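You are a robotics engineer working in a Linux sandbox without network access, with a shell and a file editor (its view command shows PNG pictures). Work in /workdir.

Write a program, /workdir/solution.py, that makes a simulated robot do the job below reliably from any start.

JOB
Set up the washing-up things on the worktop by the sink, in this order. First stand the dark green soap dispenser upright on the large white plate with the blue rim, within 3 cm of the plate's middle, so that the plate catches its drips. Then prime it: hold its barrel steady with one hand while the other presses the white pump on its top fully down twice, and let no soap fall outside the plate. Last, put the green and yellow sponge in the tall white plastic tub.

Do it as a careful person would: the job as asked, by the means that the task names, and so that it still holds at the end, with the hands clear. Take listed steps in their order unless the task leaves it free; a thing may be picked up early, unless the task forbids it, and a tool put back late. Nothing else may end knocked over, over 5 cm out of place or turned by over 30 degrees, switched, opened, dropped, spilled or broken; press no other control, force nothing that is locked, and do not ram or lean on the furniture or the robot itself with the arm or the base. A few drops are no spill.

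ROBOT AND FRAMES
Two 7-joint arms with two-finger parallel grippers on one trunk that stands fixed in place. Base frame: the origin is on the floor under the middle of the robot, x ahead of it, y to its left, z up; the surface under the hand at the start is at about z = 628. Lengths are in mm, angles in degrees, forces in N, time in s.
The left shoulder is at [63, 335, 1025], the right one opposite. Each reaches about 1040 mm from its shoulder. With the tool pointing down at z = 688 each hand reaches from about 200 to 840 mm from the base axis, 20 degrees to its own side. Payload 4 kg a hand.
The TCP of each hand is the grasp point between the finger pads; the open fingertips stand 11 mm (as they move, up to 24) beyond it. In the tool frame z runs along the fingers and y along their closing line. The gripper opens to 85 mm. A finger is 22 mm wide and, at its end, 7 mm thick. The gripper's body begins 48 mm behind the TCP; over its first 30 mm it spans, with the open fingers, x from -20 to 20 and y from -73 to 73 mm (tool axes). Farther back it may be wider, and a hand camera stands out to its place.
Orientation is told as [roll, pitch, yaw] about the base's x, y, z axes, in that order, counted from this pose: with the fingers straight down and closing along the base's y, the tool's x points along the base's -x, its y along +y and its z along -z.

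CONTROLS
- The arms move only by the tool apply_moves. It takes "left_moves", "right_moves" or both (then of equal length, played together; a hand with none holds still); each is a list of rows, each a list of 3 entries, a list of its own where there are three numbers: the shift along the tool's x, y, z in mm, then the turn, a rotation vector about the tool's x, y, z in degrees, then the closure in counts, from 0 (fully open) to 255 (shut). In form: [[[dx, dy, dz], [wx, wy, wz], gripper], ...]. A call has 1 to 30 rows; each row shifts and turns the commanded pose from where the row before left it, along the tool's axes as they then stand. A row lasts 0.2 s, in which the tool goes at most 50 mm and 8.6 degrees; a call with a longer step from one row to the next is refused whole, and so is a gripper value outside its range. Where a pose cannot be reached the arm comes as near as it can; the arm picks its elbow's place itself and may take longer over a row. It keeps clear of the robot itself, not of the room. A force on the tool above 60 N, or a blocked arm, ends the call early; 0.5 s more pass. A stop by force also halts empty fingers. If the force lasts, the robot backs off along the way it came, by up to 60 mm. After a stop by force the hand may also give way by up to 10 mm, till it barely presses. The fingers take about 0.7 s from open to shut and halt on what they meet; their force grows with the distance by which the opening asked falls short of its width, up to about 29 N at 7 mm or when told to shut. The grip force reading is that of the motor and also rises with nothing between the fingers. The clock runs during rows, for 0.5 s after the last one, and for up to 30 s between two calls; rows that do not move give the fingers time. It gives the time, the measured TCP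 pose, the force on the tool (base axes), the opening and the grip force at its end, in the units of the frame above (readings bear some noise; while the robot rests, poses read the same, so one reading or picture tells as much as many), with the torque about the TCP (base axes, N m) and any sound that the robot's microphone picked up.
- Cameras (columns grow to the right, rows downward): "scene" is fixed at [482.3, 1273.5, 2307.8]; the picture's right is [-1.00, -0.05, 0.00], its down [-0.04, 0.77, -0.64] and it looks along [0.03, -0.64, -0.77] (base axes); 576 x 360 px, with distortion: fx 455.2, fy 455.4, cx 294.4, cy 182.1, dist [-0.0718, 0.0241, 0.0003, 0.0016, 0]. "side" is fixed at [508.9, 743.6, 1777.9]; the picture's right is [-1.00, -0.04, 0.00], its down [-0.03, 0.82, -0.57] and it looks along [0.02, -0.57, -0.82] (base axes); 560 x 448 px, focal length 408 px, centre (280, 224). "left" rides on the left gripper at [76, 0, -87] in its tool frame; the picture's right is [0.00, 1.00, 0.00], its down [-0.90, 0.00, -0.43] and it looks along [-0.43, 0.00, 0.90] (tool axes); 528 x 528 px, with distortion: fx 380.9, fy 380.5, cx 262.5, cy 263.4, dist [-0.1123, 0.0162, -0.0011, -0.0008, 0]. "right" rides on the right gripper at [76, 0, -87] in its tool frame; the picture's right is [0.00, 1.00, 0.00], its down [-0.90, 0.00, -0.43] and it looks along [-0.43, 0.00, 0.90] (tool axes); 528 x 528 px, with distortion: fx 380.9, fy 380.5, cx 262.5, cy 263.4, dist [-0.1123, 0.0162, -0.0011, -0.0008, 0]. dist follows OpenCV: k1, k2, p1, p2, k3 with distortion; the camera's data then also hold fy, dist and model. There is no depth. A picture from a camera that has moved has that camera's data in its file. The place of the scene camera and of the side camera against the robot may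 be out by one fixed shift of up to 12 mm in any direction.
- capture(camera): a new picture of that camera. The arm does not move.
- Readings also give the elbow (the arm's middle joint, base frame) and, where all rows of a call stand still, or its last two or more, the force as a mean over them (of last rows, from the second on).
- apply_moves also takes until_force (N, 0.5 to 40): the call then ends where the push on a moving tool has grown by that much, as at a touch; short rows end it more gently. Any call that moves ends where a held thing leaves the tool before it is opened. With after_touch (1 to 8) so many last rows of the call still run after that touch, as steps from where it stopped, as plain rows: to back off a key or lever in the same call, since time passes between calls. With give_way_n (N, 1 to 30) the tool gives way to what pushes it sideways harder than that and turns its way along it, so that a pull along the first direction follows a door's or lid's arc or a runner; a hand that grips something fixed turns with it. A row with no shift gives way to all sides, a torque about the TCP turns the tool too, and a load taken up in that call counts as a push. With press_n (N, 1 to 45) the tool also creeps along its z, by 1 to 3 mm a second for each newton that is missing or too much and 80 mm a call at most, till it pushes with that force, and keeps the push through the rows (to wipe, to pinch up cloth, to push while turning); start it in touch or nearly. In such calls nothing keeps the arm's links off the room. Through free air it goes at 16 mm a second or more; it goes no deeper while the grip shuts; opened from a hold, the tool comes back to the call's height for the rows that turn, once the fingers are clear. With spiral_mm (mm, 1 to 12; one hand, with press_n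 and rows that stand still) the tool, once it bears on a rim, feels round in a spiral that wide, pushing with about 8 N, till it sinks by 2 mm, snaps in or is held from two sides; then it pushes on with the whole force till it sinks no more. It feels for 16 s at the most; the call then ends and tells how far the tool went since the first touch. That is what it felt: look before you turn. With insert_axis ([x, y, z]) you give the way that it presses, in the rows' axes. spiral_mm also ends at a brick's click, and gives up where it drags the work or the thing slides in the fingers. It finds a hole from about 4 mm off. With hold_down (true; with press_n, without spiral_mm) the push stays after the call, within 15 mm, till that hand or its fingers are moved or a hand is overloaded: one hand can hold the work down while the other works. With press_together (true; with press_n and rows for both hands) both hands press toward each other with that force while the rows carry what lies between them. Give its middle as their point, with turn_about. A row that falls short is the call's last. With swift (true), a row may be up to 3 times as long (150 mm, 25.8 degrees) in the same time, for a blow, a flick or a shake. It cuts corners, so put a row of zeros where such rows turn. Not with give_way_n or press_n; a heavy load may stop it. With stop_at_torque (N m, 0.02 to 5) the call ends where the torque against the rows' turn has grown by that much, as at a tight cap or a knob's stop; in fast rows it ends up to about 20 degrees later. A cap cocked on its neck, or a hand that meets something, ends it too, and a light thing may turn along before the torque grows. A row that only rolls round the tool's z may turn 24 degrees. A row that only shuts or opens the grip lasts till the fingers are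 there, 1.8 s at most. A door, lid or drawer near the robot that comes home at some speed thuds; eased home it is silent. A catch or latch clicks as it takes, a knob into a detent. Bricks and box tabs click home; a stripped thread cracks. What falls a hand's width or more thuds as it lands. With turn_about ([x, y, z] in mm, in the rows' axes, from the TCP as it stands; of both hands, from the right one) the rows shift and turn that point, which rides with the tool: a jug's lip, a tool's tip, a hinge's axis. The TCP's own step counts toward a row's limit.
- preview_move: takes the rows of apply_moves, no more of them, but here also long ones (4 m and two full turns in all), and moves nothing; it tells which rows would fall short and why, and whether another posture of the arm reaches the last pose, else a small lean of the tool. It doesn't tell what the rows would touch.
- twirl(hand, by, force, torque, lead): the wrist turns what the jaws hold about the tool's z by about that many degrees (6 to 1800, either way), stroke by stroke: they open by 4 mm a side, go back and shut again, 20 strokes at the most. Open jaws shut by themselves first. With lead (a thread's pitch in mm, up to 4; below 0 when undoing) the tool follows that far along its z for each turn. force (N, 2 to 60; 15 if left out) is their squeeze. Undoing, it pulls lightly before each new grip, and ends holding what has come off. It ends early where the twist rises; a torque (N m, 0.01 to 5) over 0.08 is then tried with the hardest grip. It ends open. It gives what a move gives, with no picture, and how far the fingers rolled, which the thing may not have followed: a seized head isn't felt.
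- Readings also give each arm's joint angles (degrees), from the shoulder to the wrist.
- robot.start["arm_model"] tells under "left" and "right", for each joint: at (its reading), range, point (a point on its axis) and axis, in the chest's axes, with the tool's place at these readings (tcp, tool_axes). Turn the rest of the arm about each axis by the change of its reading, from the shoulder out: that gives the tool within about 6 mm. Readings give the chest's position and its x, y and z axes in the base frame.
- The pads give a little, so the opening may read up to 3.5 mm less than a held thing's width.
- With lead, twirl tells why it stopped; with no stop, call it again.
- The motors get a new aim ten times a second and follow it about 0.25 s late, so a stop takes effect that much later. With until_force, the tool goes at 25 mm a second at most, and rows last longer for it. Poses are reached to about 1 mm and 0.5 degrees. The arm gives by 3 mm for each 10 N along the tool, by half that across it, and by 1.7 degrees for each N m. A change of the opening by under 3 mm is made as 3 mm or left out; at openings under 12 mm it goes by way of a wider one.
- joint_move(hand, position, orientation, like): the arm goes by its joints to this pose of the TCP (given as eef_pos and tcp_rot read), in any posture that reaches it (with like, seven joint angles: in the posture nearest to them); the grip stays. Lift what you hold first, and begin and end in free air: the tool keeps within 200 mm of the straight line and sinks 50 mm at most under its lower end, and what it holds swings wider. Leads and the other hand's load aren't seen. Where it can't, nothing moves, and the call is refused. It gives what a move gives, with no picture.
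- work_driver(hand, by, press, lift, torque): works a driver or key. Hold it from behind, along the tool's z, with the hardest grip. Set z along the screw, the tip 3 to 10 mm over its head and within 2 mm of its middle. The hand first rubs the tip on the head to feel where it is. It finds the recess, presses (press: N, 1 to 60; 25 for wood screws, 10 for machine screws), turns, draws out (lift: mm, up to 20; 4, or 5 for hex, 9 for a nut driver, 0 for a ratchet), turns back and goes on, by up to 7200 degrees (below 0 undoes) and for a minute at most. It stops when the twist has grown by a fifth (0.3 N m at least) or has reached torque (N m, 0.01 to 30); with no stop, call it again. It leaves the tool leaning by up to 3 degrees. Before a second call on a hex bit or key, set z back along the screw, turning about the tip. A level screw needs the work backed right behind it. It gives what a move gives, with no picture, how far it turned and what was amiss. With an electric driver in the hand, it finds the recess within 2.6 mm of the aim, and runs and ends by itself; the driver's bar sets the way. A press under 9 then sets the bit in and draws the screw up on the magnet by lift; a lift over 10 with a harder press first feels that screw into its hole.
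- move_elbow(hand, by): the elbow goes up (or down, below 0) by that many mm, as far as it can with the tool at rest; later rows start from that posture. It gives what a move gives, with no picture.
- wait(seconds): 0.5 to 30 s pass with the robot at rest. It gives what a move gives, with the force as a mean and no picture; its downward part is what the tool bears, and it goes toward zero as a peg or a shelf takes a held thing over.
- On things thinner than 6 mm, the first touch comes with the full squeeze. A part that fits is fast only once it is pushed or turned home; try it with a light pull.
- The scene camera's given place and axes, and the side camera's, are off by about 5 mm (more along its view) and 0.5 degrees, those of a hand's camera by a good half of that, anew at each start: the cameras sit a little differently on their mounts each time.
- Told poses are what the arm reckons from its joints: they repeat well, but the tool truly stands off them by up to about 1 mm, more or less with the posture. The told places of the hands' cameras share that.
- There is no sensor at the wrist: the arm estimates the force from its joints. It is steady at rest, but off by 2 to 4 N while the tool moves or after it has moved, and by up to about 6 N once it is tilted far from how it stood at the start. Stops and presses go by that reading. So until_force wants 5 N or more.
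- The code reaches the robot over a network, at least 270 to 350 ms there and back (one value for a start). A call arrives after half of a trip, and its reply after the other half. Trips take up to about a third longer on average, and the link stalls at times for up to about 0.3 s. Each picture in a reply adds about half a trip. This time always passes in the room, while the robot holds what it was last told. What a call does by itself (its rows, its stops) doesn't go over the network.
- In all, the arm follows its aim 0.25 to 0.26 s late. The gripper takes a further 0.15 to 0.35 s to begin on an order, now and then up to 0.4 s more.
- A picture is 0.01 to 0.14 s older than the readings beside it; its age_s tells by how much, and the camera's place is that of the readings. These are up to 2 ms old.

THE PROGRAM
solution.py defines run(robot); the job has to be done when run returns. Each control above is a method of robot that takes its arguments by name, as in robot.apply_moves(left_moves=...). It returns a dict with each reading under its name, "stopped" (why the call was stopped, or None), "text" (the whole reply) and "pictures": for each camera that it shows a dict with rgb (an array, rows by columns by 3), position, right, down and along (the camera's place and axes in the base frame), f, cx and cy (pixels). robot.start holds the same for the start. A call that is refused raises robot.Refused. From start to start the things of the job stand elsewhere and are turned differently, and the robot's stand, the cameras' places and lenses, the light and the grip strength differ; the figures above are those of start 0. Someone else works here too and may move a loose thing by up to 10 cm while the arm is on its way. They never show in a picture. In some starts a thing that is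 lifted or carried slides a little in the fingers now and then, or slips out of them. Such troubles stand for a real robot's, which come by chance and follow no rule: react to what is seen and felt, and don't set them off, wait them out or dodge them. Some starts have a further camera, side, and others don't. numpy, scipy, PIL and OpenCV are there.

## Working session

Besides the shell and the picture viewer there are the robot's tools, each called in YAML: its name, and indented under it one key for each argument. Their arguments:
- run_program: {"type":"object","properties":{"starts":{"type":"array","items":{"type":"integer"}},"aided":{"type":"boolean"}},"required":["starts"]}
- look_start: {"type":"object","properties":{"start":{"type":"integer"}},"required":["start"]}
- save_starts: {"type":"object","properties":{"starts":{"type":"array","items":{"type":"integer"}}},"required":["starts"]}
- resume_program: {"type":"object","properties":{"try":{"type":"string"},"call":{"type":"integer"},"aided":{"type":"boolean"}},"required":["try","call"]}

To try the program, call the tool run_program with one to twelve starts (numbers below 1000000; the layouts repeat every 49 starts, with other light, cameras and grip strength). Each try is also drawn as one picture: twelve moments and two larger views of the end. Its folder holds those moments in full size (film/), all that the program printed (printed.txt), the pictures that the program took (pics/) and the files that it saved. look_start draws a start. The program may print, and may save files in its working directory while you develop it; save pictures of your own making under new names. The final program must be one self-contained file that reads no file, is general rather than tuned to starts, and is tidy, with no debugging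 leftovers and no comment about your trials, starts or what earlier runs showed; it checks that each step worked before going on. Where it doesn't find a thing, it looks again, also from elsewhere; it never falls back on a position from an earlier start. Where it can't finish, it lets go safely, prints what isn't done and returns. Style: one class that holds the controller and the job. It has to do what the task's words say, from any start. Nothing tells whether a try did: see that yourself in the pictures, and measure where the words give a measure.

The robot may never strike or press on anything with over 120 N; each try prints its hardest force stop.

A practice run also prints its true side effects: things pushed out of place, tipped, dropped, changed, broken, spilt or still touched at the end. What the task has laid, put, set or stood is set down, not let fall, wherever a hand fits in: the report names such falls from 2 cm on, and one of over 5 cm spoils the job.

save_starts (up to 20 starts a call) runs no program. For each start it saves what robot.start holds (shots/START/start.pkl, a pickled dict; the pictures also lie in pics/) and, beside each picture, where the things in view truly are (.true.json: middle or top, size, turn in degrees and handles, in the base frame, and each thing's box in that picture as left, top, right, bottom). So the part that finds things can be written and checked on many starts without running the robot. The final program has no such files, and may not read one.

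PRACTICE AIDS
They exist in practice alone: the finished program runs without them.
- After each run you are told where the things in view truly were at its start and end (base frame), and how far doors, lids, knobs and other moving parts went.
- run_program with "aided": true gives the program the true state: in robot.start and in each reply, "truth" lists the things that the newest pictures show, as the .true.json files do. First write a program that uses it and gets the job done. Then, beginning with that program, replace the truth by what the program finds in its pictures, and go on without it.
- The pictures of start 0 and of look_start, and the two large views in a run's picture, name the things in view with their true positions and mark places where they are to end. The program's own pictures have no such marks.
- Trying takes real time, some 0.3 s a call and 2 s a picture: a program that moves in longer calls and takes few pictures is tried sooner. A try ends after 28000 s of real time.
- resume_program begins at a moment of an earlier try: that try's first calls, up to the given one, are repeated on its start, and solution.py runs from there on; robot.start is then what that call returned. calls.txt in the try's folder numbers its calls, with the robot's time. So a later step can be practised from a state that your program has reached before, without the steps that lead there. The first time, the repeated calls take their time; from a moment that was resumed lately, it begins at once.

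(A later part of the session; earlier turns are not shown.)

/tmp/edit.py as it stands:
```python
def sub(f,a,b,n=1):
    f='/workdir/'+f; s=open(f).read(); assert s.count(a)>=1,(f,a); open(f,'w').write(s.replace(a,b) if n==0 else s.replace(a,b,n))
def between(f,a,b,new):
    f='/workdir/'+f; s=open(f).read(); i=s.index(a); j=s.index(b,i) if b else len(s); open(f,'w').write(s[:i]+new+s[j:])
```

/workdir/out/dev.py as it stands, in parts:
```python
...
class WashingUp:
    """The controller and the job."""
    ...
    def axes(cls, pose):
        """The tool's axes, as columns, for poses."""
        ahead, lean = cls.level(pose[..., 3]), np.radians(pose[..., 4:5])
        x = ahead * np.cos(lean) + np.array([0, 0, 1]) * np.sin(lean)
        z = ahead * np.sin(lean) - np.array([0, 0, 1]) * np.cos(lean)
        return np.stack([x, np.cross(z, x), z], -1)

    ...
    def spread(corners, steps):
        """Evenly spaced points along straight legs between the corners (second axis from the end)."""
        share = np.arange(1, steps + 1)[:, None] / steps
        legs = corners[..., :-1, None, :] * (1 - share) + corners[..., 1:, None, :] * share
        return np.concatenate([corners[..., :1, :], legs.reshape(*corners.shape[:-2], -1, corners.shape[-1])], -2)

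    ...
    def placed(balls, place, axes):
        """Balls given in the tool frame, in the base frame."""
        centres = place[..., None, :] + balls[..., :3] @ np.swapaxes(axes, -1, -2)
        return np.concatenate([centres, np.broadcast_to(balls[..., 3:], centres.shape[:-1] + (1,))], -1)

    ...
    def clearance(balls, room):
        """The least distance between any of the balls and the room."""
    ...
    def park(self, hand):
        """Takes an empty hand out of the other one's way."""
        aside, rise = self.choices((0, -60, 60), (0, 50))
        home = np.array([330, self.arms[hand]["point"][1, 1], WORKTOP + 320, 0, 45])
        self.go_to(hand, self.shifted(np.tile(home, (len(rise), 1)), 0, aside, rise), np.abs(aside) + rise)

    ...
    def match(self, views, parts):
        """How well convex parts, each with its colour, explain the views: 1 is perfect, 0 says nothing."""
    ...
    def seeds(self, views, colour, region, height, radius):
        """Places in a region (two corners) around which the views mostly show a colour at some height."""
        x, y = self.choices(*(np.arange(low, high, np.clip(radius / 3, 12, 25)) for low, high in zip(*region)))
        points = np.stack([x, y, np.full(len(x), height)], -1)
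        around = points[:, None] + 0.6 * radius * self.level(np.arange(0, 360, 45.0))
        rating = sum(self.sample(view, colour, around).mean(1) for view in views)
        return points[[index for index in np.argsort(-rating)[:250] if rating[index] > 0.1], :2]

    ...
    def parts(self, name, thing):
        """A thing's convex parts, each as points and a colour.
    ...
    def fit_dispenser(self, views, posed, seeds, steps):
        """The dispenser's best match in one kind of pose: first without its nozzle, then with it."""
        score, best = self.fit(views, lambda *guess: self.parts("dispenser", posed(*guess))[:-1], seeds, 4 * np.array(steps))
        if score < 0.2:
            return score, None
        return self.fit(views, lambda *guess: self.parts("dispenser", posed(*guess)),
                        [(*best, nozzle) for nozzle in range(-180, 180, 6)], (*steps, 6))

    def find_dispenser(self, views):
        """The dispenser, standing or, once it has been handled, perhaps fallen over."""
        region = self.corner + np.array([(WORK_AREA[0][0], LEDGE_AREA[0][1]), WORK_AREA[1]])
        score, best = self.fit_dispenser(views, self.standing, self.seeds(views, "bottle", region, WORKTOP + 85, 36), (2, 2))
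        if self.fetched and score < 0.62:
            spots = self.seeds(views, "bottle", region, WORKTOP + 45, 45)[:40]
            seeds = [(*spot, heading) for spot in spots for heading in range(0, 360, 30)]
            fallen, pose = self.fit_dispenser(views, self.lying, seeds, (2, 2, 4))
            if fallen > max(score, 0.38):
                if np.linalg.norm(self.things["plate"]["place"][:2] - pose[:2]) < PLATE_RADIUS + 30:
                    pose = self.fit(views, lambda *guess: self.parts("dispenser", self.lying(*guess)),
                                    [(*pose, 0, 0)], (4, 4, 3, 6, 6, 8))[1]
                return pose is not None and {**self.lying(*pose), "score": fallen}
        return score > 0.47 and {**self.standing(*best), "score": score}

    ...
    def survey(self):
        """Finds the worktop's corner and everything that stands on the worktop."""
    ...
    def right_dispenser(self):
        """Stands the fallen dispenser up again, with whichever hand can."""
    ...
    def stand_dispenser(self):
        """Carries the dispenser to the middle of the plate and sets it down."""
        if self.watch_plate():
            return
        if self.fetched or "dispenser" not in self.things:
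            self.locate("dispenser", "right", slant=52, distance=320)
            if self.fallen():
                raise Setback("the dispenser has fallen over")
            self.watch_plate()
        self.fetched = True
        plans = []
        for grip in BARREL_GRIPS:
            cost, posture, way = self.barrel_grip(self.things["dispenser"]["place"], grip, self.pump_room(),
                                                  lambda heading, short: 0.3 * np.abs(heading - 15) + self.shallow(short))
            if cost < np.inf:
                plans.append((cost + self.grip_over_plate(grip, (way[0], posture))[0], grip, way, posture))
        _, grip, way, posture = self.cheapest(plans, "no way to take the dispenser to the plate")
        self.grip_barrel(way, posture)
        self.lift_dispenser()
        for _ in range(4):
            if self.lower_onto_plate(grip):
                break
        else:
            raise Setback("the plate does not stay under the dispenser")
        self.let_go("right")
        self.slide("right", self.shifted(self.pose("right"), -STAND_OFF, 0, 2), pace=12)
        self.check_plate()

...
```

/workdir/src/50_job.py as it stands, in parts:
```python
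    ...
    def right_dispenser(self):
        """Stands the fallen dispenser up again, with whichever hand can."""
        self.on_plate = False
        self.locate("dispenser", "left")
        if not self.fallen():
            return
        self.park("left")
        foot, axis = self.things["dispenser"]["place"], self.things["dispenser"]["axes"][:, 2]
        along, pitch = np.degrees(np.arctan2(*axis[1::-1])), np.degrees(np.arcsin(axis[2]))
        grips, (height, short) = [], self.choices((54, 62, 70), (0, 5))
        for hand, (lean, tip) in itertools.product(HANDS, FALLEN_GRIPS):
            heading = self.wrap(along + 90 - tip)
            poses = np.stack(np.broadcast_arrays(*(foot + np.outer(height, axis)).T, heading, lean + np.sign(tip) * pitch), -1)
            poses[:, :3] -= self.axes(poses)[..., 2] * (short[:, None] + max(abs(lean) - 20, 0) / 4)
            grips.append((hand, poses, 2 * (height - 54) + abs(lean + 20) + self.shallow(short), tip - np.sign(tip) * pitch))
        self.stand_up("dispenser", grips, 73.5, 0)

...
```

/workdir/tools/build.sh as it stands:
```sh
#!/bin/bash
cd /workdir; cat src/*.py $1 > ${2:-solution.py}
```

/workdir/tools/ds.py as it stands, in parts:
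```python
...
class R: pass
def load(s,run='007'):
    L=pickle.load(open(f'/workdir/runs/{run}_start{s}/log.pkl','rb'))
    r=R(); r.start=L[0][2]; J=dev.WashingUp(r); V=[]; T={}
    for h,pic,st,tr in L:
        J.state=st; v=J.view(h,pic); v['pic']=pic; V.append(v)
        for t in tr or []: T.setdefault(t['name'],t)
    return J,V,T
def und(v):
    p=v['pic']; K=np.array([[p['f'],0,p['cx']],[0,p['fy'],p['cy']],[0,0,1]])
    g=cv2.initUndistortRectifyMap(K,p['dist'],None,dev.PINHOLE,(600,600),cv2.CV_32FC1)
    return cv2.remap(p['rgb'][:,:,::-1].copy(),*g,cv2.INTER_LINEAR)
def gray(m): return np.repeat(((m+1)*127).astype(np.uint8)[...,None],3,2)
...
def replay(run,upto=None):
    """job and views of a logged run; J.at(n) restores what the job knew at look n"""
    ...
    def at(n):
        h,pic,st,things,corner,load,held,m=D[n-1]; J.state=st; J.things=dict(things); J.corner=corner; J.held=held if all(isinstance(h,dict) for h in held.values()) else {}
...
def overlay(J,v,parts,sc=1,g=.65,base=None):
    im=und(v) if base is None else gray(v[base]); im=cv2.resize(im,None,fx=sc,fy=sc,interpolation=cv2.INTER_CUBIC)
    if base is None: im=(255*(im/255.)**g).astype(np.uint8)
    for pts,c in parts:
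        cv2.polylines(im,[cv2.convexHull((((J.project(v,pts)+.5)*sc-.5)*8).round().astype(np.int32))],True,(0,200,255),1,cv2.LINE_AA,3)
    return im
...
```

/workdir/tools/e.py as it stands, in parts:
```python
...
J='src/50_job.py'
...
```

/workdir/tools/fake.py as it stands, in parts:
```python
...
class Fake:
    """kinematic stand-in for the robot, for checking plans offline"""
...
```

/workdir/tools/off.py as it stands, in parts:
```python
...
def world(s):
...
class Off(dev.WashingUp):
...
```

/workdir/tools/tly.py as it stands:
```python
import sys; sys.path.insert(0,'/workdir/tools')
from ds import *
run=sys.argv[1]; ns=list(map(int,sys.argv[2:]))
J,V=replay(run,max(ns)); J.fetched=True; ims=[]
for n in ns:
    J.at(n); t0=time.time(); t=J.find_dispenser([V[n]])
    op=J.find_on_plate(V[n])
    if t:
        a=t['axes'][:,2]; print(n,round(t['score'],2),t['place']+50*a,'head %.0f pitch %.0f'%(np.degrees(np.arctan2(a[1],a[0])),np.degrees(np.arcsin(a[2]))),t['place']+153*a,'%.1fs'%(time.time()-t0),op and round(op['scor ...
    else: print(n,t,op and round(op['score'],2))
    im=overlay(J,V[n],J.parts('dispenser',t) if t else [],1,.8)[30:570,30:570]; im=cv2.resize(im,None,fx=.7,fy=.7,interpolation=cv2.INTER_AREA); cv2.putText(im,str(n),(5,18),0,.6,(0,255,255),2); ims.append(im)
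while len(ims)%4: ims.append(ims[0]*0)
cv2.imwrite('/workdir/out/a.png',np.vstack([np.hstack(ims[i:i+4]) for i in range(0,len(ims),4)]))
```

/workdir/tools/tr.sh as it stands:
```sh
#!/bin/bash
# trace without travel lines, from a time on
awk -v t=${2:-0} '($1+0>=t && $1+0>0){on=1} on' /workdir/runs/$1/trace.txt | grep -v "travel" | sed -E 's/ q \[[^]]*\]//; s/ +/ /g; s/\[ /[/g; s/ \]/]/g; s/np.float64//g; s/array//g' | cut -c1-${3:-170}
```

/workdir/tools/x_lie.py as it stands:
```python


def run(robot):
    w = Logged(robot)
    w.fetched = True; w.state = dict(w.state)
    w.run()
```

resume_program:
  try: "015_start52"
  call: 32

```text
start 52: the program ran to its end; ended at 211 s after 59 calls; force stops 0; side effects: soap tipped; picture: runs/018_start52/film.png
truly, at the start (base frame, mm): dish soap dispenser middle [764.0, -154.0, 875.0], turned -134.0 degrees; dinner plate middle [587.0, 340.0, 824.0], turned -179.0 degrees; soap pump middle [757.0, -148.0, 965.0], slid to -0.0 (shut 0.0, open 14.0); sponge middle [284.0, 208.0, 826.0]; white tub middle [755.0, 55.0, 875.0], turned -90.0 degrees; sink tap spout middle [692.0, -562.0, 1154.0], turned to 0.0 degrees (shut 0.0, open 60.0); muddy lime middle [420.0, 135.0, 829.0], turned -90.0 degrees; muddy lime middle [370.0, 75.0, 828.0], turned -90.0 degrees
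truly, at the end (base frame, mm): dish soap dispenser middle [584.0, 67.0, 846.0], turned -179.0 degrees; dinner plate middle [587.0, 340.0, 824.0], turned -179.0 degrees; soap pump middle [559.0, 154.0, 842.0], slid to -0.0 (shut 0.0, open 14.0); sponge middle [284.0, 208.0, 826.0]; white tub middle [755.0, 55.0, 875.0], turned -90.0 degrees; dish brush middle [350.0, 510.0, 830.0], turned -85.0 degrees; muddy lime middle [420.0, 135.0, 829.0], turned -90.0 degrees; muddy lime middle [370.0, 75.0, 828.0], turned -90.0 degrees; bag of lemons middle [744.0, -298.0, 1236.0], turned -90.0 degrees; sink tap spout middle [692.0, -562.0, 1154.0], turned to 0.0 degrees (shut 0.0, open 60.0)
truly, parts that move: soap pump slides from 0 (shut) to 14 (open) mm: -0 at the start, -0 to -0 on the way, -0 at the end; sink tap spout turns from 0 (shut) to 60 (open) degrees: 0 at the start, 0 to 0 on the way, 0 at the end; sink tap lever turns from 0 (shut) to 40 (open) degrees: -0 at the start, -0 to -0 on the way, -0 at the end
Setback: no free place for the left hand.
Setback: no way to stand the dispenser up.
Setback: no way to stand the dispenser up.
Setback: no way to stand the dispenser up.
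Setback: no way to stand the dispenser up.
Setback: no way to stand the dispenser up.
Setback: no way to stand the dispenser up.
Setback: no way to stand the dispenser up.
Not finished: the dispenser is not on the plate; the dispenser is not primed; the sponge is not in the tub
```

```bash
cd /workdir && tools/tr.sh 018_start52 0 150 | grep find | head -9; tools/build.sh "" out/dev.py; cat > tools/tlie2.py <<'E'
import sys; sys.path.insert(0,'/workdir/tools')
from off import *
D=pickle.load(open('/workdir/runs/018_start52/look08.pkl','rb'))
W=(D[4],D[3],world(3)[2]); r=Fake(3); J=Off(r); r.job=J; J.W=W; J.log=[]; J.survey(); J.park('right')
oc=J.choose
def ch(hand,corners,shape,room,*a):
    r=oc(hand,corners,shape,room,*a)
    if len(corners)==6 and corners.shape[1]==2:
        pa=J.spread(corners,4); print(hand,corners[0,1],r[0],J.clearance(J.placed(shape,pa[...,:3],J.axes(pa)),room).min(-1), J.clearance(J.placed(shape,pa[...,:3],J.axes(pa)),room)[:,-1])
    elif len(corners)>1000: print('   place',r[0])
    return r
J.choose=ch
try: J.right_dispenser()
except dev.Setback as e: print(e)
E
python tools/tlie2.py | grep -v ^right
```

```text
 find plate True [586.3 337.8 810.] 0.94 
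 find dispenser True [593.3 5.6 848.] 0.7 (-170, ([-0.2, 1. , 0.]))
 find tub True [754.4 53.7 810.] 0.77 
 find sponge True [282.1 206. 826.] 0.8 (101, ([0., 0., 1.]))
 find glass True [659. 47.7 810.] 0.49 
 find bowl True [767.5 -331.7 814.] 0.77 
 find dispenser True [598.2 7.2 848.] 0.69 (-168, ([-0.1, 1. , 0.]))
 find dispenser True [600. 6.8 848.] 0.69 (-168, ([-0.1, 1. , 0.]))
 find dispenser True [599.2 7.2 848.] 0.7 (-167, ([-0.1, 1. , 0.]))
left [584.  59. 848. 100. -10.] inf [-26. -26. -19. -18. -11. -10.] [-26. -26. -19. -18. -11. -10.]
left [584.  59. 848. 100. -20.] inf [-20. -18. -13. -12.  -7.  -6.] [-20. -18. -13. -12.  -7.  -6.]
left [583.  60. 851. 100. -32.] inf [-18. -16. -13. -11.  -6.  -4.] [-18. -16. -13. -11.  -6.  -4.]
left [583.  60. 851. -80.  32.] inf [-18. -16. -13. -11.  -6.  -4.] [-18. -16. -13. -11.  -6.  -4.]
no way to stand the dispenser up
```

```bash
cd /workdir && sed -i 's/self.choices((54, 62, 70), (0, 5))/self.choices((54, 62, 70, 78), (0, 5))/' src/50_job.py && cat src/*.py tools/dbg.py tools/x_lie.py > solution.py
```

```text
(no output)
```

resume_program:
  try: "015_start52"
  call: 32

```text
start 52: the program ran to its end; ended at 349 s after 101 calls; force stops 0; side effects: soap tipped; picture: runs/019_start52/film.png
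truly, at the start (base frame, mm): dish soap dispenser middle [764.0, -154.0, 875.0], turned -134.0 degrees; dinner plate middle [587.0, 340.0, 824.0], turned -179.0 degrees; soap pump middle [757.0, -148.0, 965.0], slid to -0.0 (shut 0.0, open 14.0); sponge middle [284.0, 208.0, 826.0]; white tub middle [755.0, 55.0, 875.0], turned -90.0 degrees; sink tap spout middle [692.0, -562.0, 1154.0], turned to 0.0 degrees (shut 0.0, open 60.0); muddy lime middle [420.0, 135.0, 829.0], turned -90.0 degrees; muddy lime middle [370.0, 75.0, 828.0], turned -90.0 degrees
truly, at the end (base frame, mm): dish soap dispenser middle [584.0, 67.0, 846.0], turned -179.0 degrees; dinner plate middle [587.0, 340.0, 824.0], turned -179.0 degrees; soap pump middle [559.0, 154.0, 842.0], slid to -0.0 (shut 0.0, open 14.0); sponge middle [284.0, 208.0, 826.0]; white tub middle [755.0, 55.0, 875.0], turned -90.0 degrees; dish brush middle [350.0, 510.0, 830.0], turned -85.0 degrees; muddy lime middle [420.0, 135.0, 829.0], turned -90.0 degrees; muddy lime middle [370.0, 75.0, 828.0], turned -90.0 degrees; bag of lemons middle [744.0, -298.0, 1236.0], turned -90.0 degrees; sink tap spout middle [692.0, -562.0, 1154.0], turned to 0.0 degrees (shut 0.0, open 60.0)
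truly, parts that move: soap pump slides from 0 (shut) to 14 (open) mm: -0 at the start, -0 to -0 on the way, -0 at the end; sink tap spout turns from 0 (shut) to 60 (open) degrees: 0 at the start, 0 to 0 on the way, 0 at the end; sink tap lever turns from 0 (shut) to 40 (open) degrees: -0 at the start, -0 to -0 on the way, -0 at the end; top window-side drawer slides from 0 (shut) to 360 (open) mm: -0 at the start, -0 to -0 on the way, -0 at the end
Setback: no free place for the left hand.
Setback: the dispenser is no longer where it was.
Setback: the dispenser is no longer where it was.
Setback: the dispenser is no longer where it was.
Setback: the dispenser is no longer where it was.
Setback: the dispenser is no longer where it was.
Setback: the dispenser is no longer where it was.
Setback: the dispenser is no longer where it was.
Not finished: the dispenser is not on the plate; the dispenser is not primed; the sponge is not in the tub
```

```bash
cd /workdir && tools/tr.sh 019_start52 0 150 | grep -v let_go | sed -n 8,30p; python tools/tly.py 019_start52 7 8 9 10
```

```text
look 7 right
 find plate True [586.2 338. 810.] 0.94 
 find dispenser True [596. 6.7 848.] 0.7 (-169, ([-0.2, 1. , 0.]))
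 find tub True [754.3 53.7 810.] 0.77 
 find sponge True [281.6 205.9 826.] 0.8 (100, ([0., 0., 1.]))
 find glass True [658.9 47.6 810.] 0.5 
 find bowl True [768.1 -331. 814.] 0.77 
look 8 left
 find dispenser True [600. 6.6 848.] 0.69 (-167, ([-0., 1., 0.]))
look 9 left
 find dispenser False [600. 6.6 848.] 0.69 (-167, ([-0., 1., 0.]))
RECOVER the dispenser is no longer where it was right_dispenser/stand_up/grip_from_above
161.0 recover/back_off/slide l [582.1 84. 996.1 102.5 -32.1] F [-1.4, 0.4, 0.5] g 85.2 0.0 
look 10 left
 find dispenser True [599.2 6.1 848.] 0.69 (-168, ([-0., 1., 0.]))
look 11 left
 find dispenser False [599.2 6.1 848.] 0.69 (-168, ([-0., 1., 0.]))
RECOVER the dispenser is no longer where it was right_dispenser/stand_up/grip_from_above
196.7 recover/back_off/slide l [582. 84.2 995.8 102.3 -31.8] F [-0.7, -0.1, -1.9] g 85.2 0.1 
look 12 left
 find dispenser True [598.7 6.4 848.] 0.69 (-168, ([-0.1, 1. , 0.]))
look 13 left
 find dispenser True [561.1 98.6 848.] 0.39 (-147, ([-0.7, -0.7, -0.]))Traceback (most recent call last):
  File "/workdir/tools/tly.py", line 4, in <module>
    J,V=replay(run,max(ns)); J.fetched=True; ims=[]
        ~~~~~~^^^^^^^^^^^^^
  File "/workdir/tools/ds.py", line 24, in replay
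    r=R(); r.start=D[0][2]; J=dev.WashingUp(r); V={}
                              ~~~~~~~~~~~~~^^^
  File "/workdir/out/dev.py", line 91, in __init__
    self.arms = {hand: self.read_arm(hand) for hand in HANDS}
                       ~~~~~~~~~~~~~^^^^^^
  File "/workdir/out/dev.py", line 167, in read_arm
    model, chest = self.state["arm_model"][hand], np.array(self.state["chest axes"]).T
                   ~~~~~~~~~~^^^^^^^^^^^^^
KeyError: 'arm_model'
```

View /workdir/out/a.png

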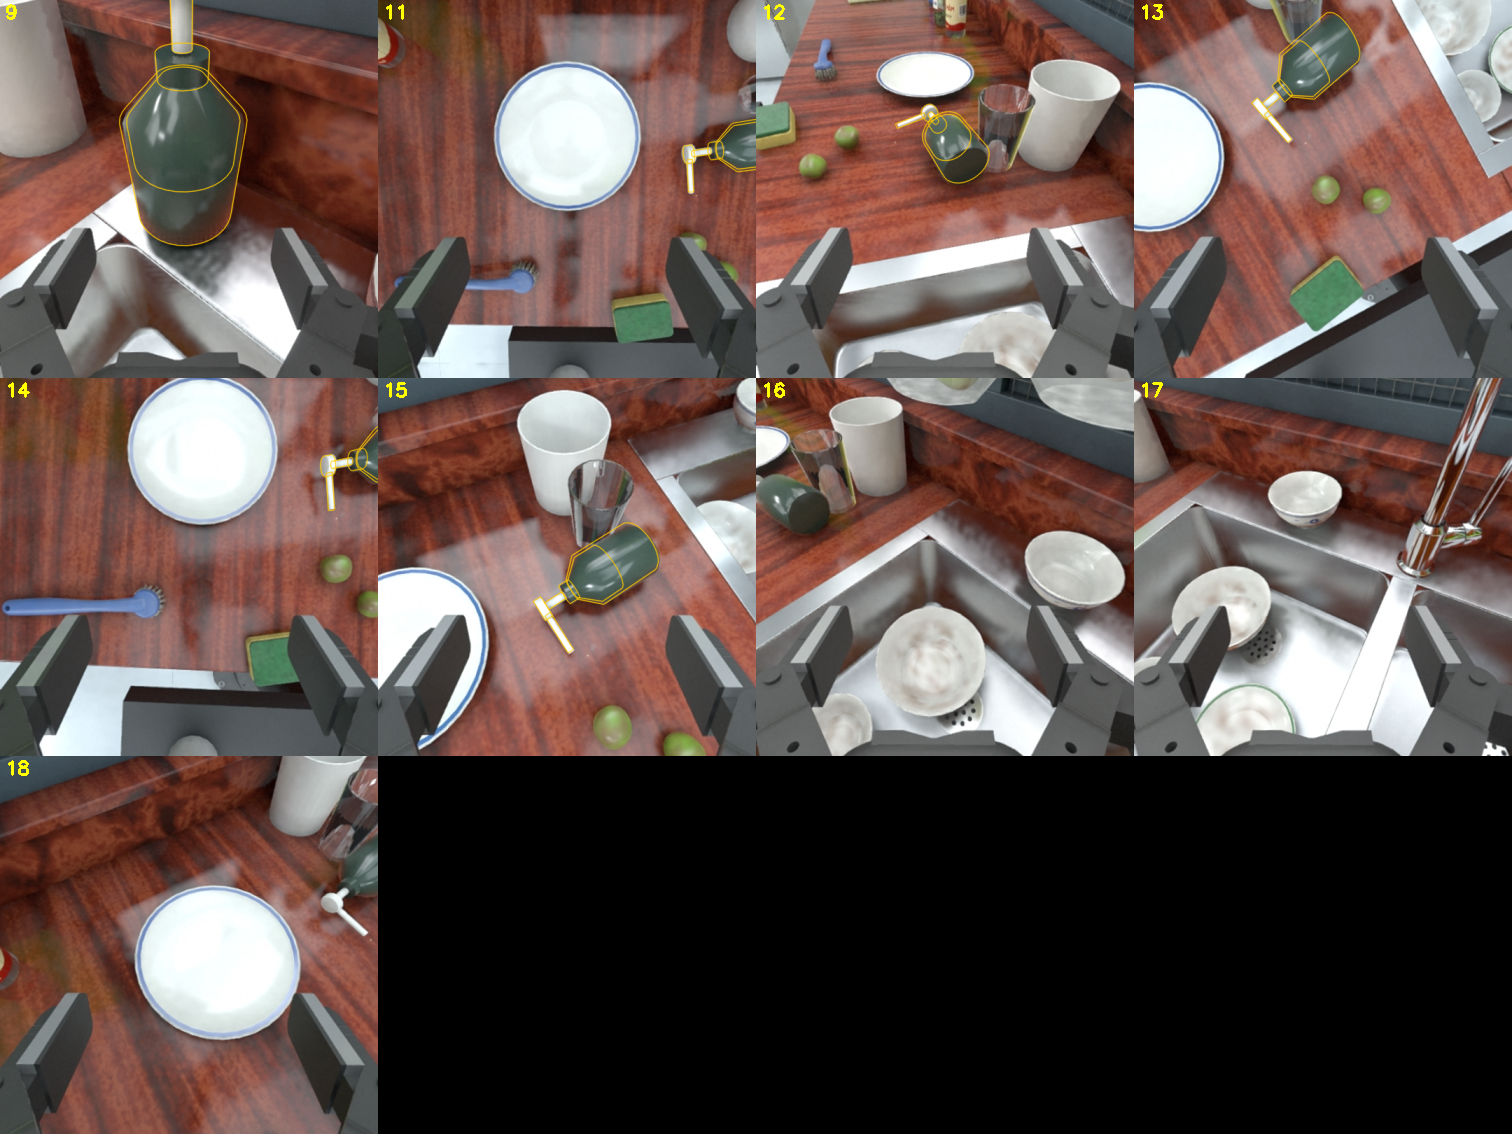

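```bash
cd /workdir && python - <<'E'
import re
s=open('tools/ds.py').read()
s=s.replace("r=R(); r.start=D[0][2]; J=dev.WashingUp(r); V={}","r=R(); r.start=D[0][2] if 'arm_model' in D[0][2] else pickle.load(open('/workdir/shots/0/start.pkl','rb')); J=dev.WashingUp(r); V={}")
open('tools/ds.py','w').write(s)
E
tools/build.sh "" out/dev.py; python tools/tly.py 019_start52 8 9 11 13
```

```text
8 0.69 [589.3  55.  848. ] head 103 pitch -0 [566.4 155.4 848. ] 1.1s None
9 False None
11 False None
13 0.39 [588.5  56.8 848. ] head -57 pitch -0 [644.9 -29.4 848. ] 2.8s None
```

View /workdir/out/a.png

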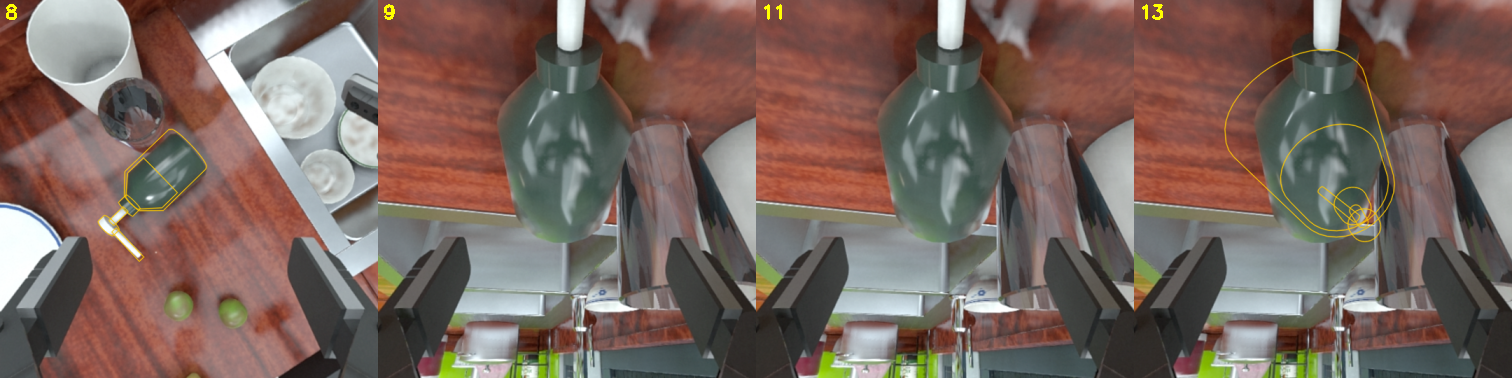

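```bash
cd /workdir && cat > tools/t6.py <<'E'
import sys; sys.path.insert(0,'/workdir/tools')
from ds import *
J,V=replay('019_start52',9); J.at(9); v=V[9]
im=und(v); t=J.things['dispenser']
print(J.match([v],J.parts('dispenser',t)),J.match([v],J.parts('dispenser',t)[:3]))
for p in ((300,200),(270,250),(340,250),(300,330),(250,180)): print(im[p[1]-3:p[1]+4,p[0]-3:p[0]+4].mean((0,1))[::-1])
print(np.median(J.casts['left'],0))
cv2.imwrite('out/a.png',cv2.resize(np.hstack([overlay(J,v,J.parts('dispenser',t),1,1),gray(v['bottle']),gray(v['white'])]),None,fx=.7,fy=.7))
E
python tools/t6.py
```

```text
0.5798043407149099 0.6382297318329864
[52.7 70.9 65. ]
[49.6 68.6 62.4]
[55.2 70.1 64.6]
[129.1 148.3 147.1]
[54.5 71.2 64.8]
[0.9 1.  1. ]
```

View /workdir/out/a.png

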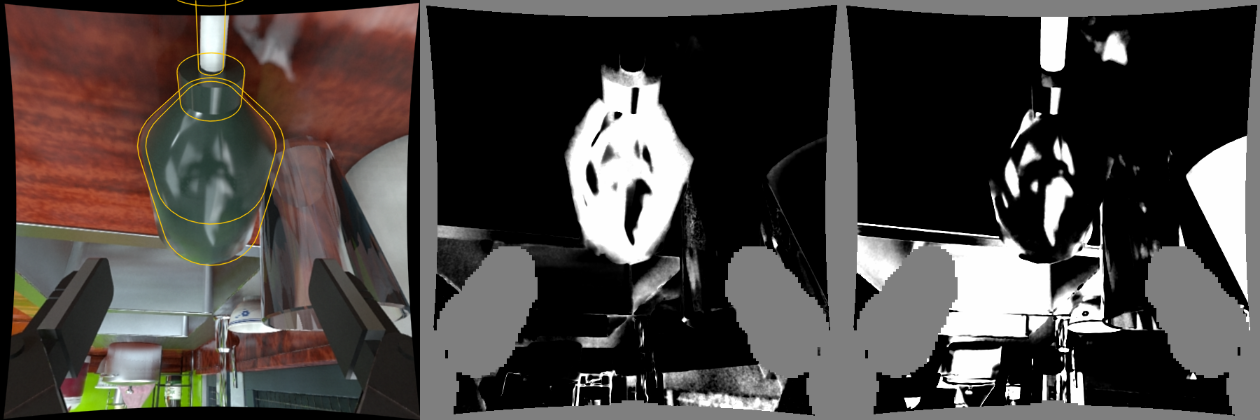

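```bash
cd /workdir/tools && cat > e.py <<'E'
from edit import *
F='src/45_find.py'
sub(F,'''            fallen, pose = self.fit_dispenser(views, self.lying, seeds, (2, 2, 4))
''','''            if self.fallen():
                foot, axis = self.things["dispenser"]["place"], self.things["dispenser"]["axes"][:, 2]
                seeds.append((*(foot + 50 * axis)[:2], np.degrees(np.arctan2(*axis[1::-1]))))
            fallen, pose = self.fit_dispenser(views, self.lying, seeds, (2, 2, 4))
''')
E
python e.py && cd .. && tools/build.sh "" out/dev.py; python tools/tly.py 019_start52 8 9 11 13; cat src/*.py tools/dbg.py tools/x_lie.py > solution.py
```

```text
8 0.69 [588.5  54.6 848. ] head 102 pitch 0 [567.5 155.5 848. ] 1.0s None
9 0.73 [586.8  57.2 848. ] head 101 pitch 0 [567.8 158.5 848. ] 4.1s None
11 0.72 [587.2  56.8 848. ] head 101 pitch 0 [567.8 158.  848. ] 3.5s None
13 0.73 [586.3  56.9 848. ] head 100 pitch 0 [568.2 158.2 848. ] 3.5s None
```

resume_program:
  try: "015_start52"
  call: 32

```text
start 52: the program ran to its end; ended at 445 s after 161 calls; force stops 0; side effects: none; picture: runs/020_start52/film.png
truly, at the start (base frame, mm): dish soap dispenser middle [764.0, -154.0, 875.0], turned -134.0 degrees; dinner plate middle [587.0, 340.0, 824.0], turned -179.0 degrees; soap pump middle [757.0, -148.0, 965.0], slid to -0.0 (shut 0.0, open 14.0); sponge middle [284.0, 208.0, 826.0]; white tub middle [755.0, 55.0, 875.0], turned -90.0 degrees; sink tap spout middle [692.0, -562.0, 1154.0], turned to 0.0 degrees (shut 0.0, open 60.0); muddy lime middle [420.0, 135.0, 829.0], turned -90.0 degrees; muddy lime middle [370.0, 75.0, 828.0], turned -90.0 degrees
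truly, at the end (base frame, mm): dish soap dispenser middle [585.0, 337.0, 879.0], turned 128.0 degrees; dinner plate middle [587.0, 340.0, 824.0], turned -179.0 degrees; soap pump middle [592.0, 342.0, 969.0], slid to -0.0 (shut 0.0, open 14.0); sponge middle [754.0, 54.0, 861.0]; white tub middle [755.0, 55.0, 875.0], turned -90.0 degrees; opened fish sauce bottle cap middle [720.0, 610.0, 1004.0], turned -90.0 degrees; dish brush middle [350.0, 510.0, 830.0], turned -85.0 degrees; muddy lime middle [420.0, 135.0, 829.0], turned -90.0 degrees; opened fish sauce bottle middle [720.0, 610.0, 910.0], turned -90.0 degrees; bag of lemons middle [744.0, -298.0, 1236.0], turned -90.0 degrees; tall glass middle [658.0, 47.0, 868.0], turned -94.0 degrees; sink tap spout middle [692.0, -562.0, 1154.0], turned to 0.0 degrees (shut 0.0, open 60.0); muddy lime middle [370.0, 75.0, 828.0], turned -90.0 degrees
truly, parts that move: soap pump slides from 0 (shut) to 14 (open) mm: -0 at the start, -0 to 14 on the way, -0 at the end; sink tap spout turns from 0 (shut) to 60 (open) degrees: 0 at the start, 0 to 0 on the way, 0 at the end; sink tap lever turns from 0 (shut) to 40 (open) degrees: -0 at the start, -0 to -0 on the way, -0 at the end; top window-side drawer slides from 0 (shut) to 360 (open) mm: -0 at the start, -0 to -0 on the way, -0 at the end
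Setback: no free place for the left hand.
Done.
```

```bash
cd /workdir && tools/tr.sh 020_start52 0 150 | grep -v "recover" | sed -n 15,42p; tools/build.sh tools/dbg.py
```

```text
look 8 left
 find dispenser True [599.2 6.5 848.] 0.69 (-168, ([-0., 1., 0.]))
look 9 left
 find dispenser True [595.8 7.3 848.] 0.73 (11, ([-0., -1., 0.]))
159.8 stand_up/grip_from_above/set_gap l [582. 84.3 925.6 102.2 -31.9] F [-1.5, 0.1, 0.0] g 85.2 0.1 
162.5 stand_up/grip_from_above/slide l [579.1 84. 850.3 102.2 -31.9] F [-1.8, -0.3, 0.9] g 85.2 0.0 
164.6 grip_from_above/take_hold/set_gap l [579.2 84.1 850.7 102.4 -31.9] F [-0.5, -0.1, 1.5] g 72.3 36.4 
166.3 stand_up/grip_from_above/slide l [579. 84.8 875.5 102.3 -32.] F [-0.5, 0.1, -3.6] g 72.3 36.4 
look 10 left
 slip [-0.6 3.9 1.] 0.61 hang 44.9
172.1 stand_up/carry/slide l [548.9 91.1 900.7 67.9 -14.9] F [-0.4, 0.4, -5.6] g 72.0 36.4 
175.8 stand_up/carry/slide l [522.4 96. 924.4 30.7 4.1] F [-1.3, 0.0, -3.9] g 72.0 36.5 
179.4 stand_up/carry/slide l [515.4 93.1 932.5 -1.5 25.1] F [-1.1, 0.9, -2.6] g 72.0 36.2 
183.0 stand_up/carry/slide l [514.1 72.7 924.6 -39.4 41.9] F [0.5, 1.5, -3.8] g 72.0 36.1 
186.6 stand_up/carry/slide l [514.7 52.9 916. -77.6 57.8] F [-0.1, -0.6, -4.1] g 72.0 36.6 
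look 11 left
 slip [-0.6 3.9 1.] 0.27 hang 82.5
190.3 stand_up/set_down/slide l [515.4 53.7 891.7 -77.4 58.] F [0.8, -2.7, 0.1] g 72.0 36.4 
192.5 stand_up/let_go/set_gap l [515.3 54. 891.8 -77.4 58.] F [-0.6, -1.5, 0.6] g 85.2 0.1 
194.7 right_dispenser/stand_up/slide l [500.6 109.9 910. -77.9 58.] F [-0.3, -2.2, -1.9] g 85.2 0.1 
195.7 right_dispenser/stand_up/set_gap l [500.7 109.6 909.8 -78. 58.] F [-0.3, -2.3, -2.0] g 85.2 0.0 
look 12 left
 find plate True [585.8 338.4 810.] 0.94 
 on plate None
look 13 right
 find dispenser True [516.2 58.1 810.] 0.56 (-117, ([-0., 0., 1.]))
look 14 left
 find plate True [585.9 338.3 810.] 0.94 
```

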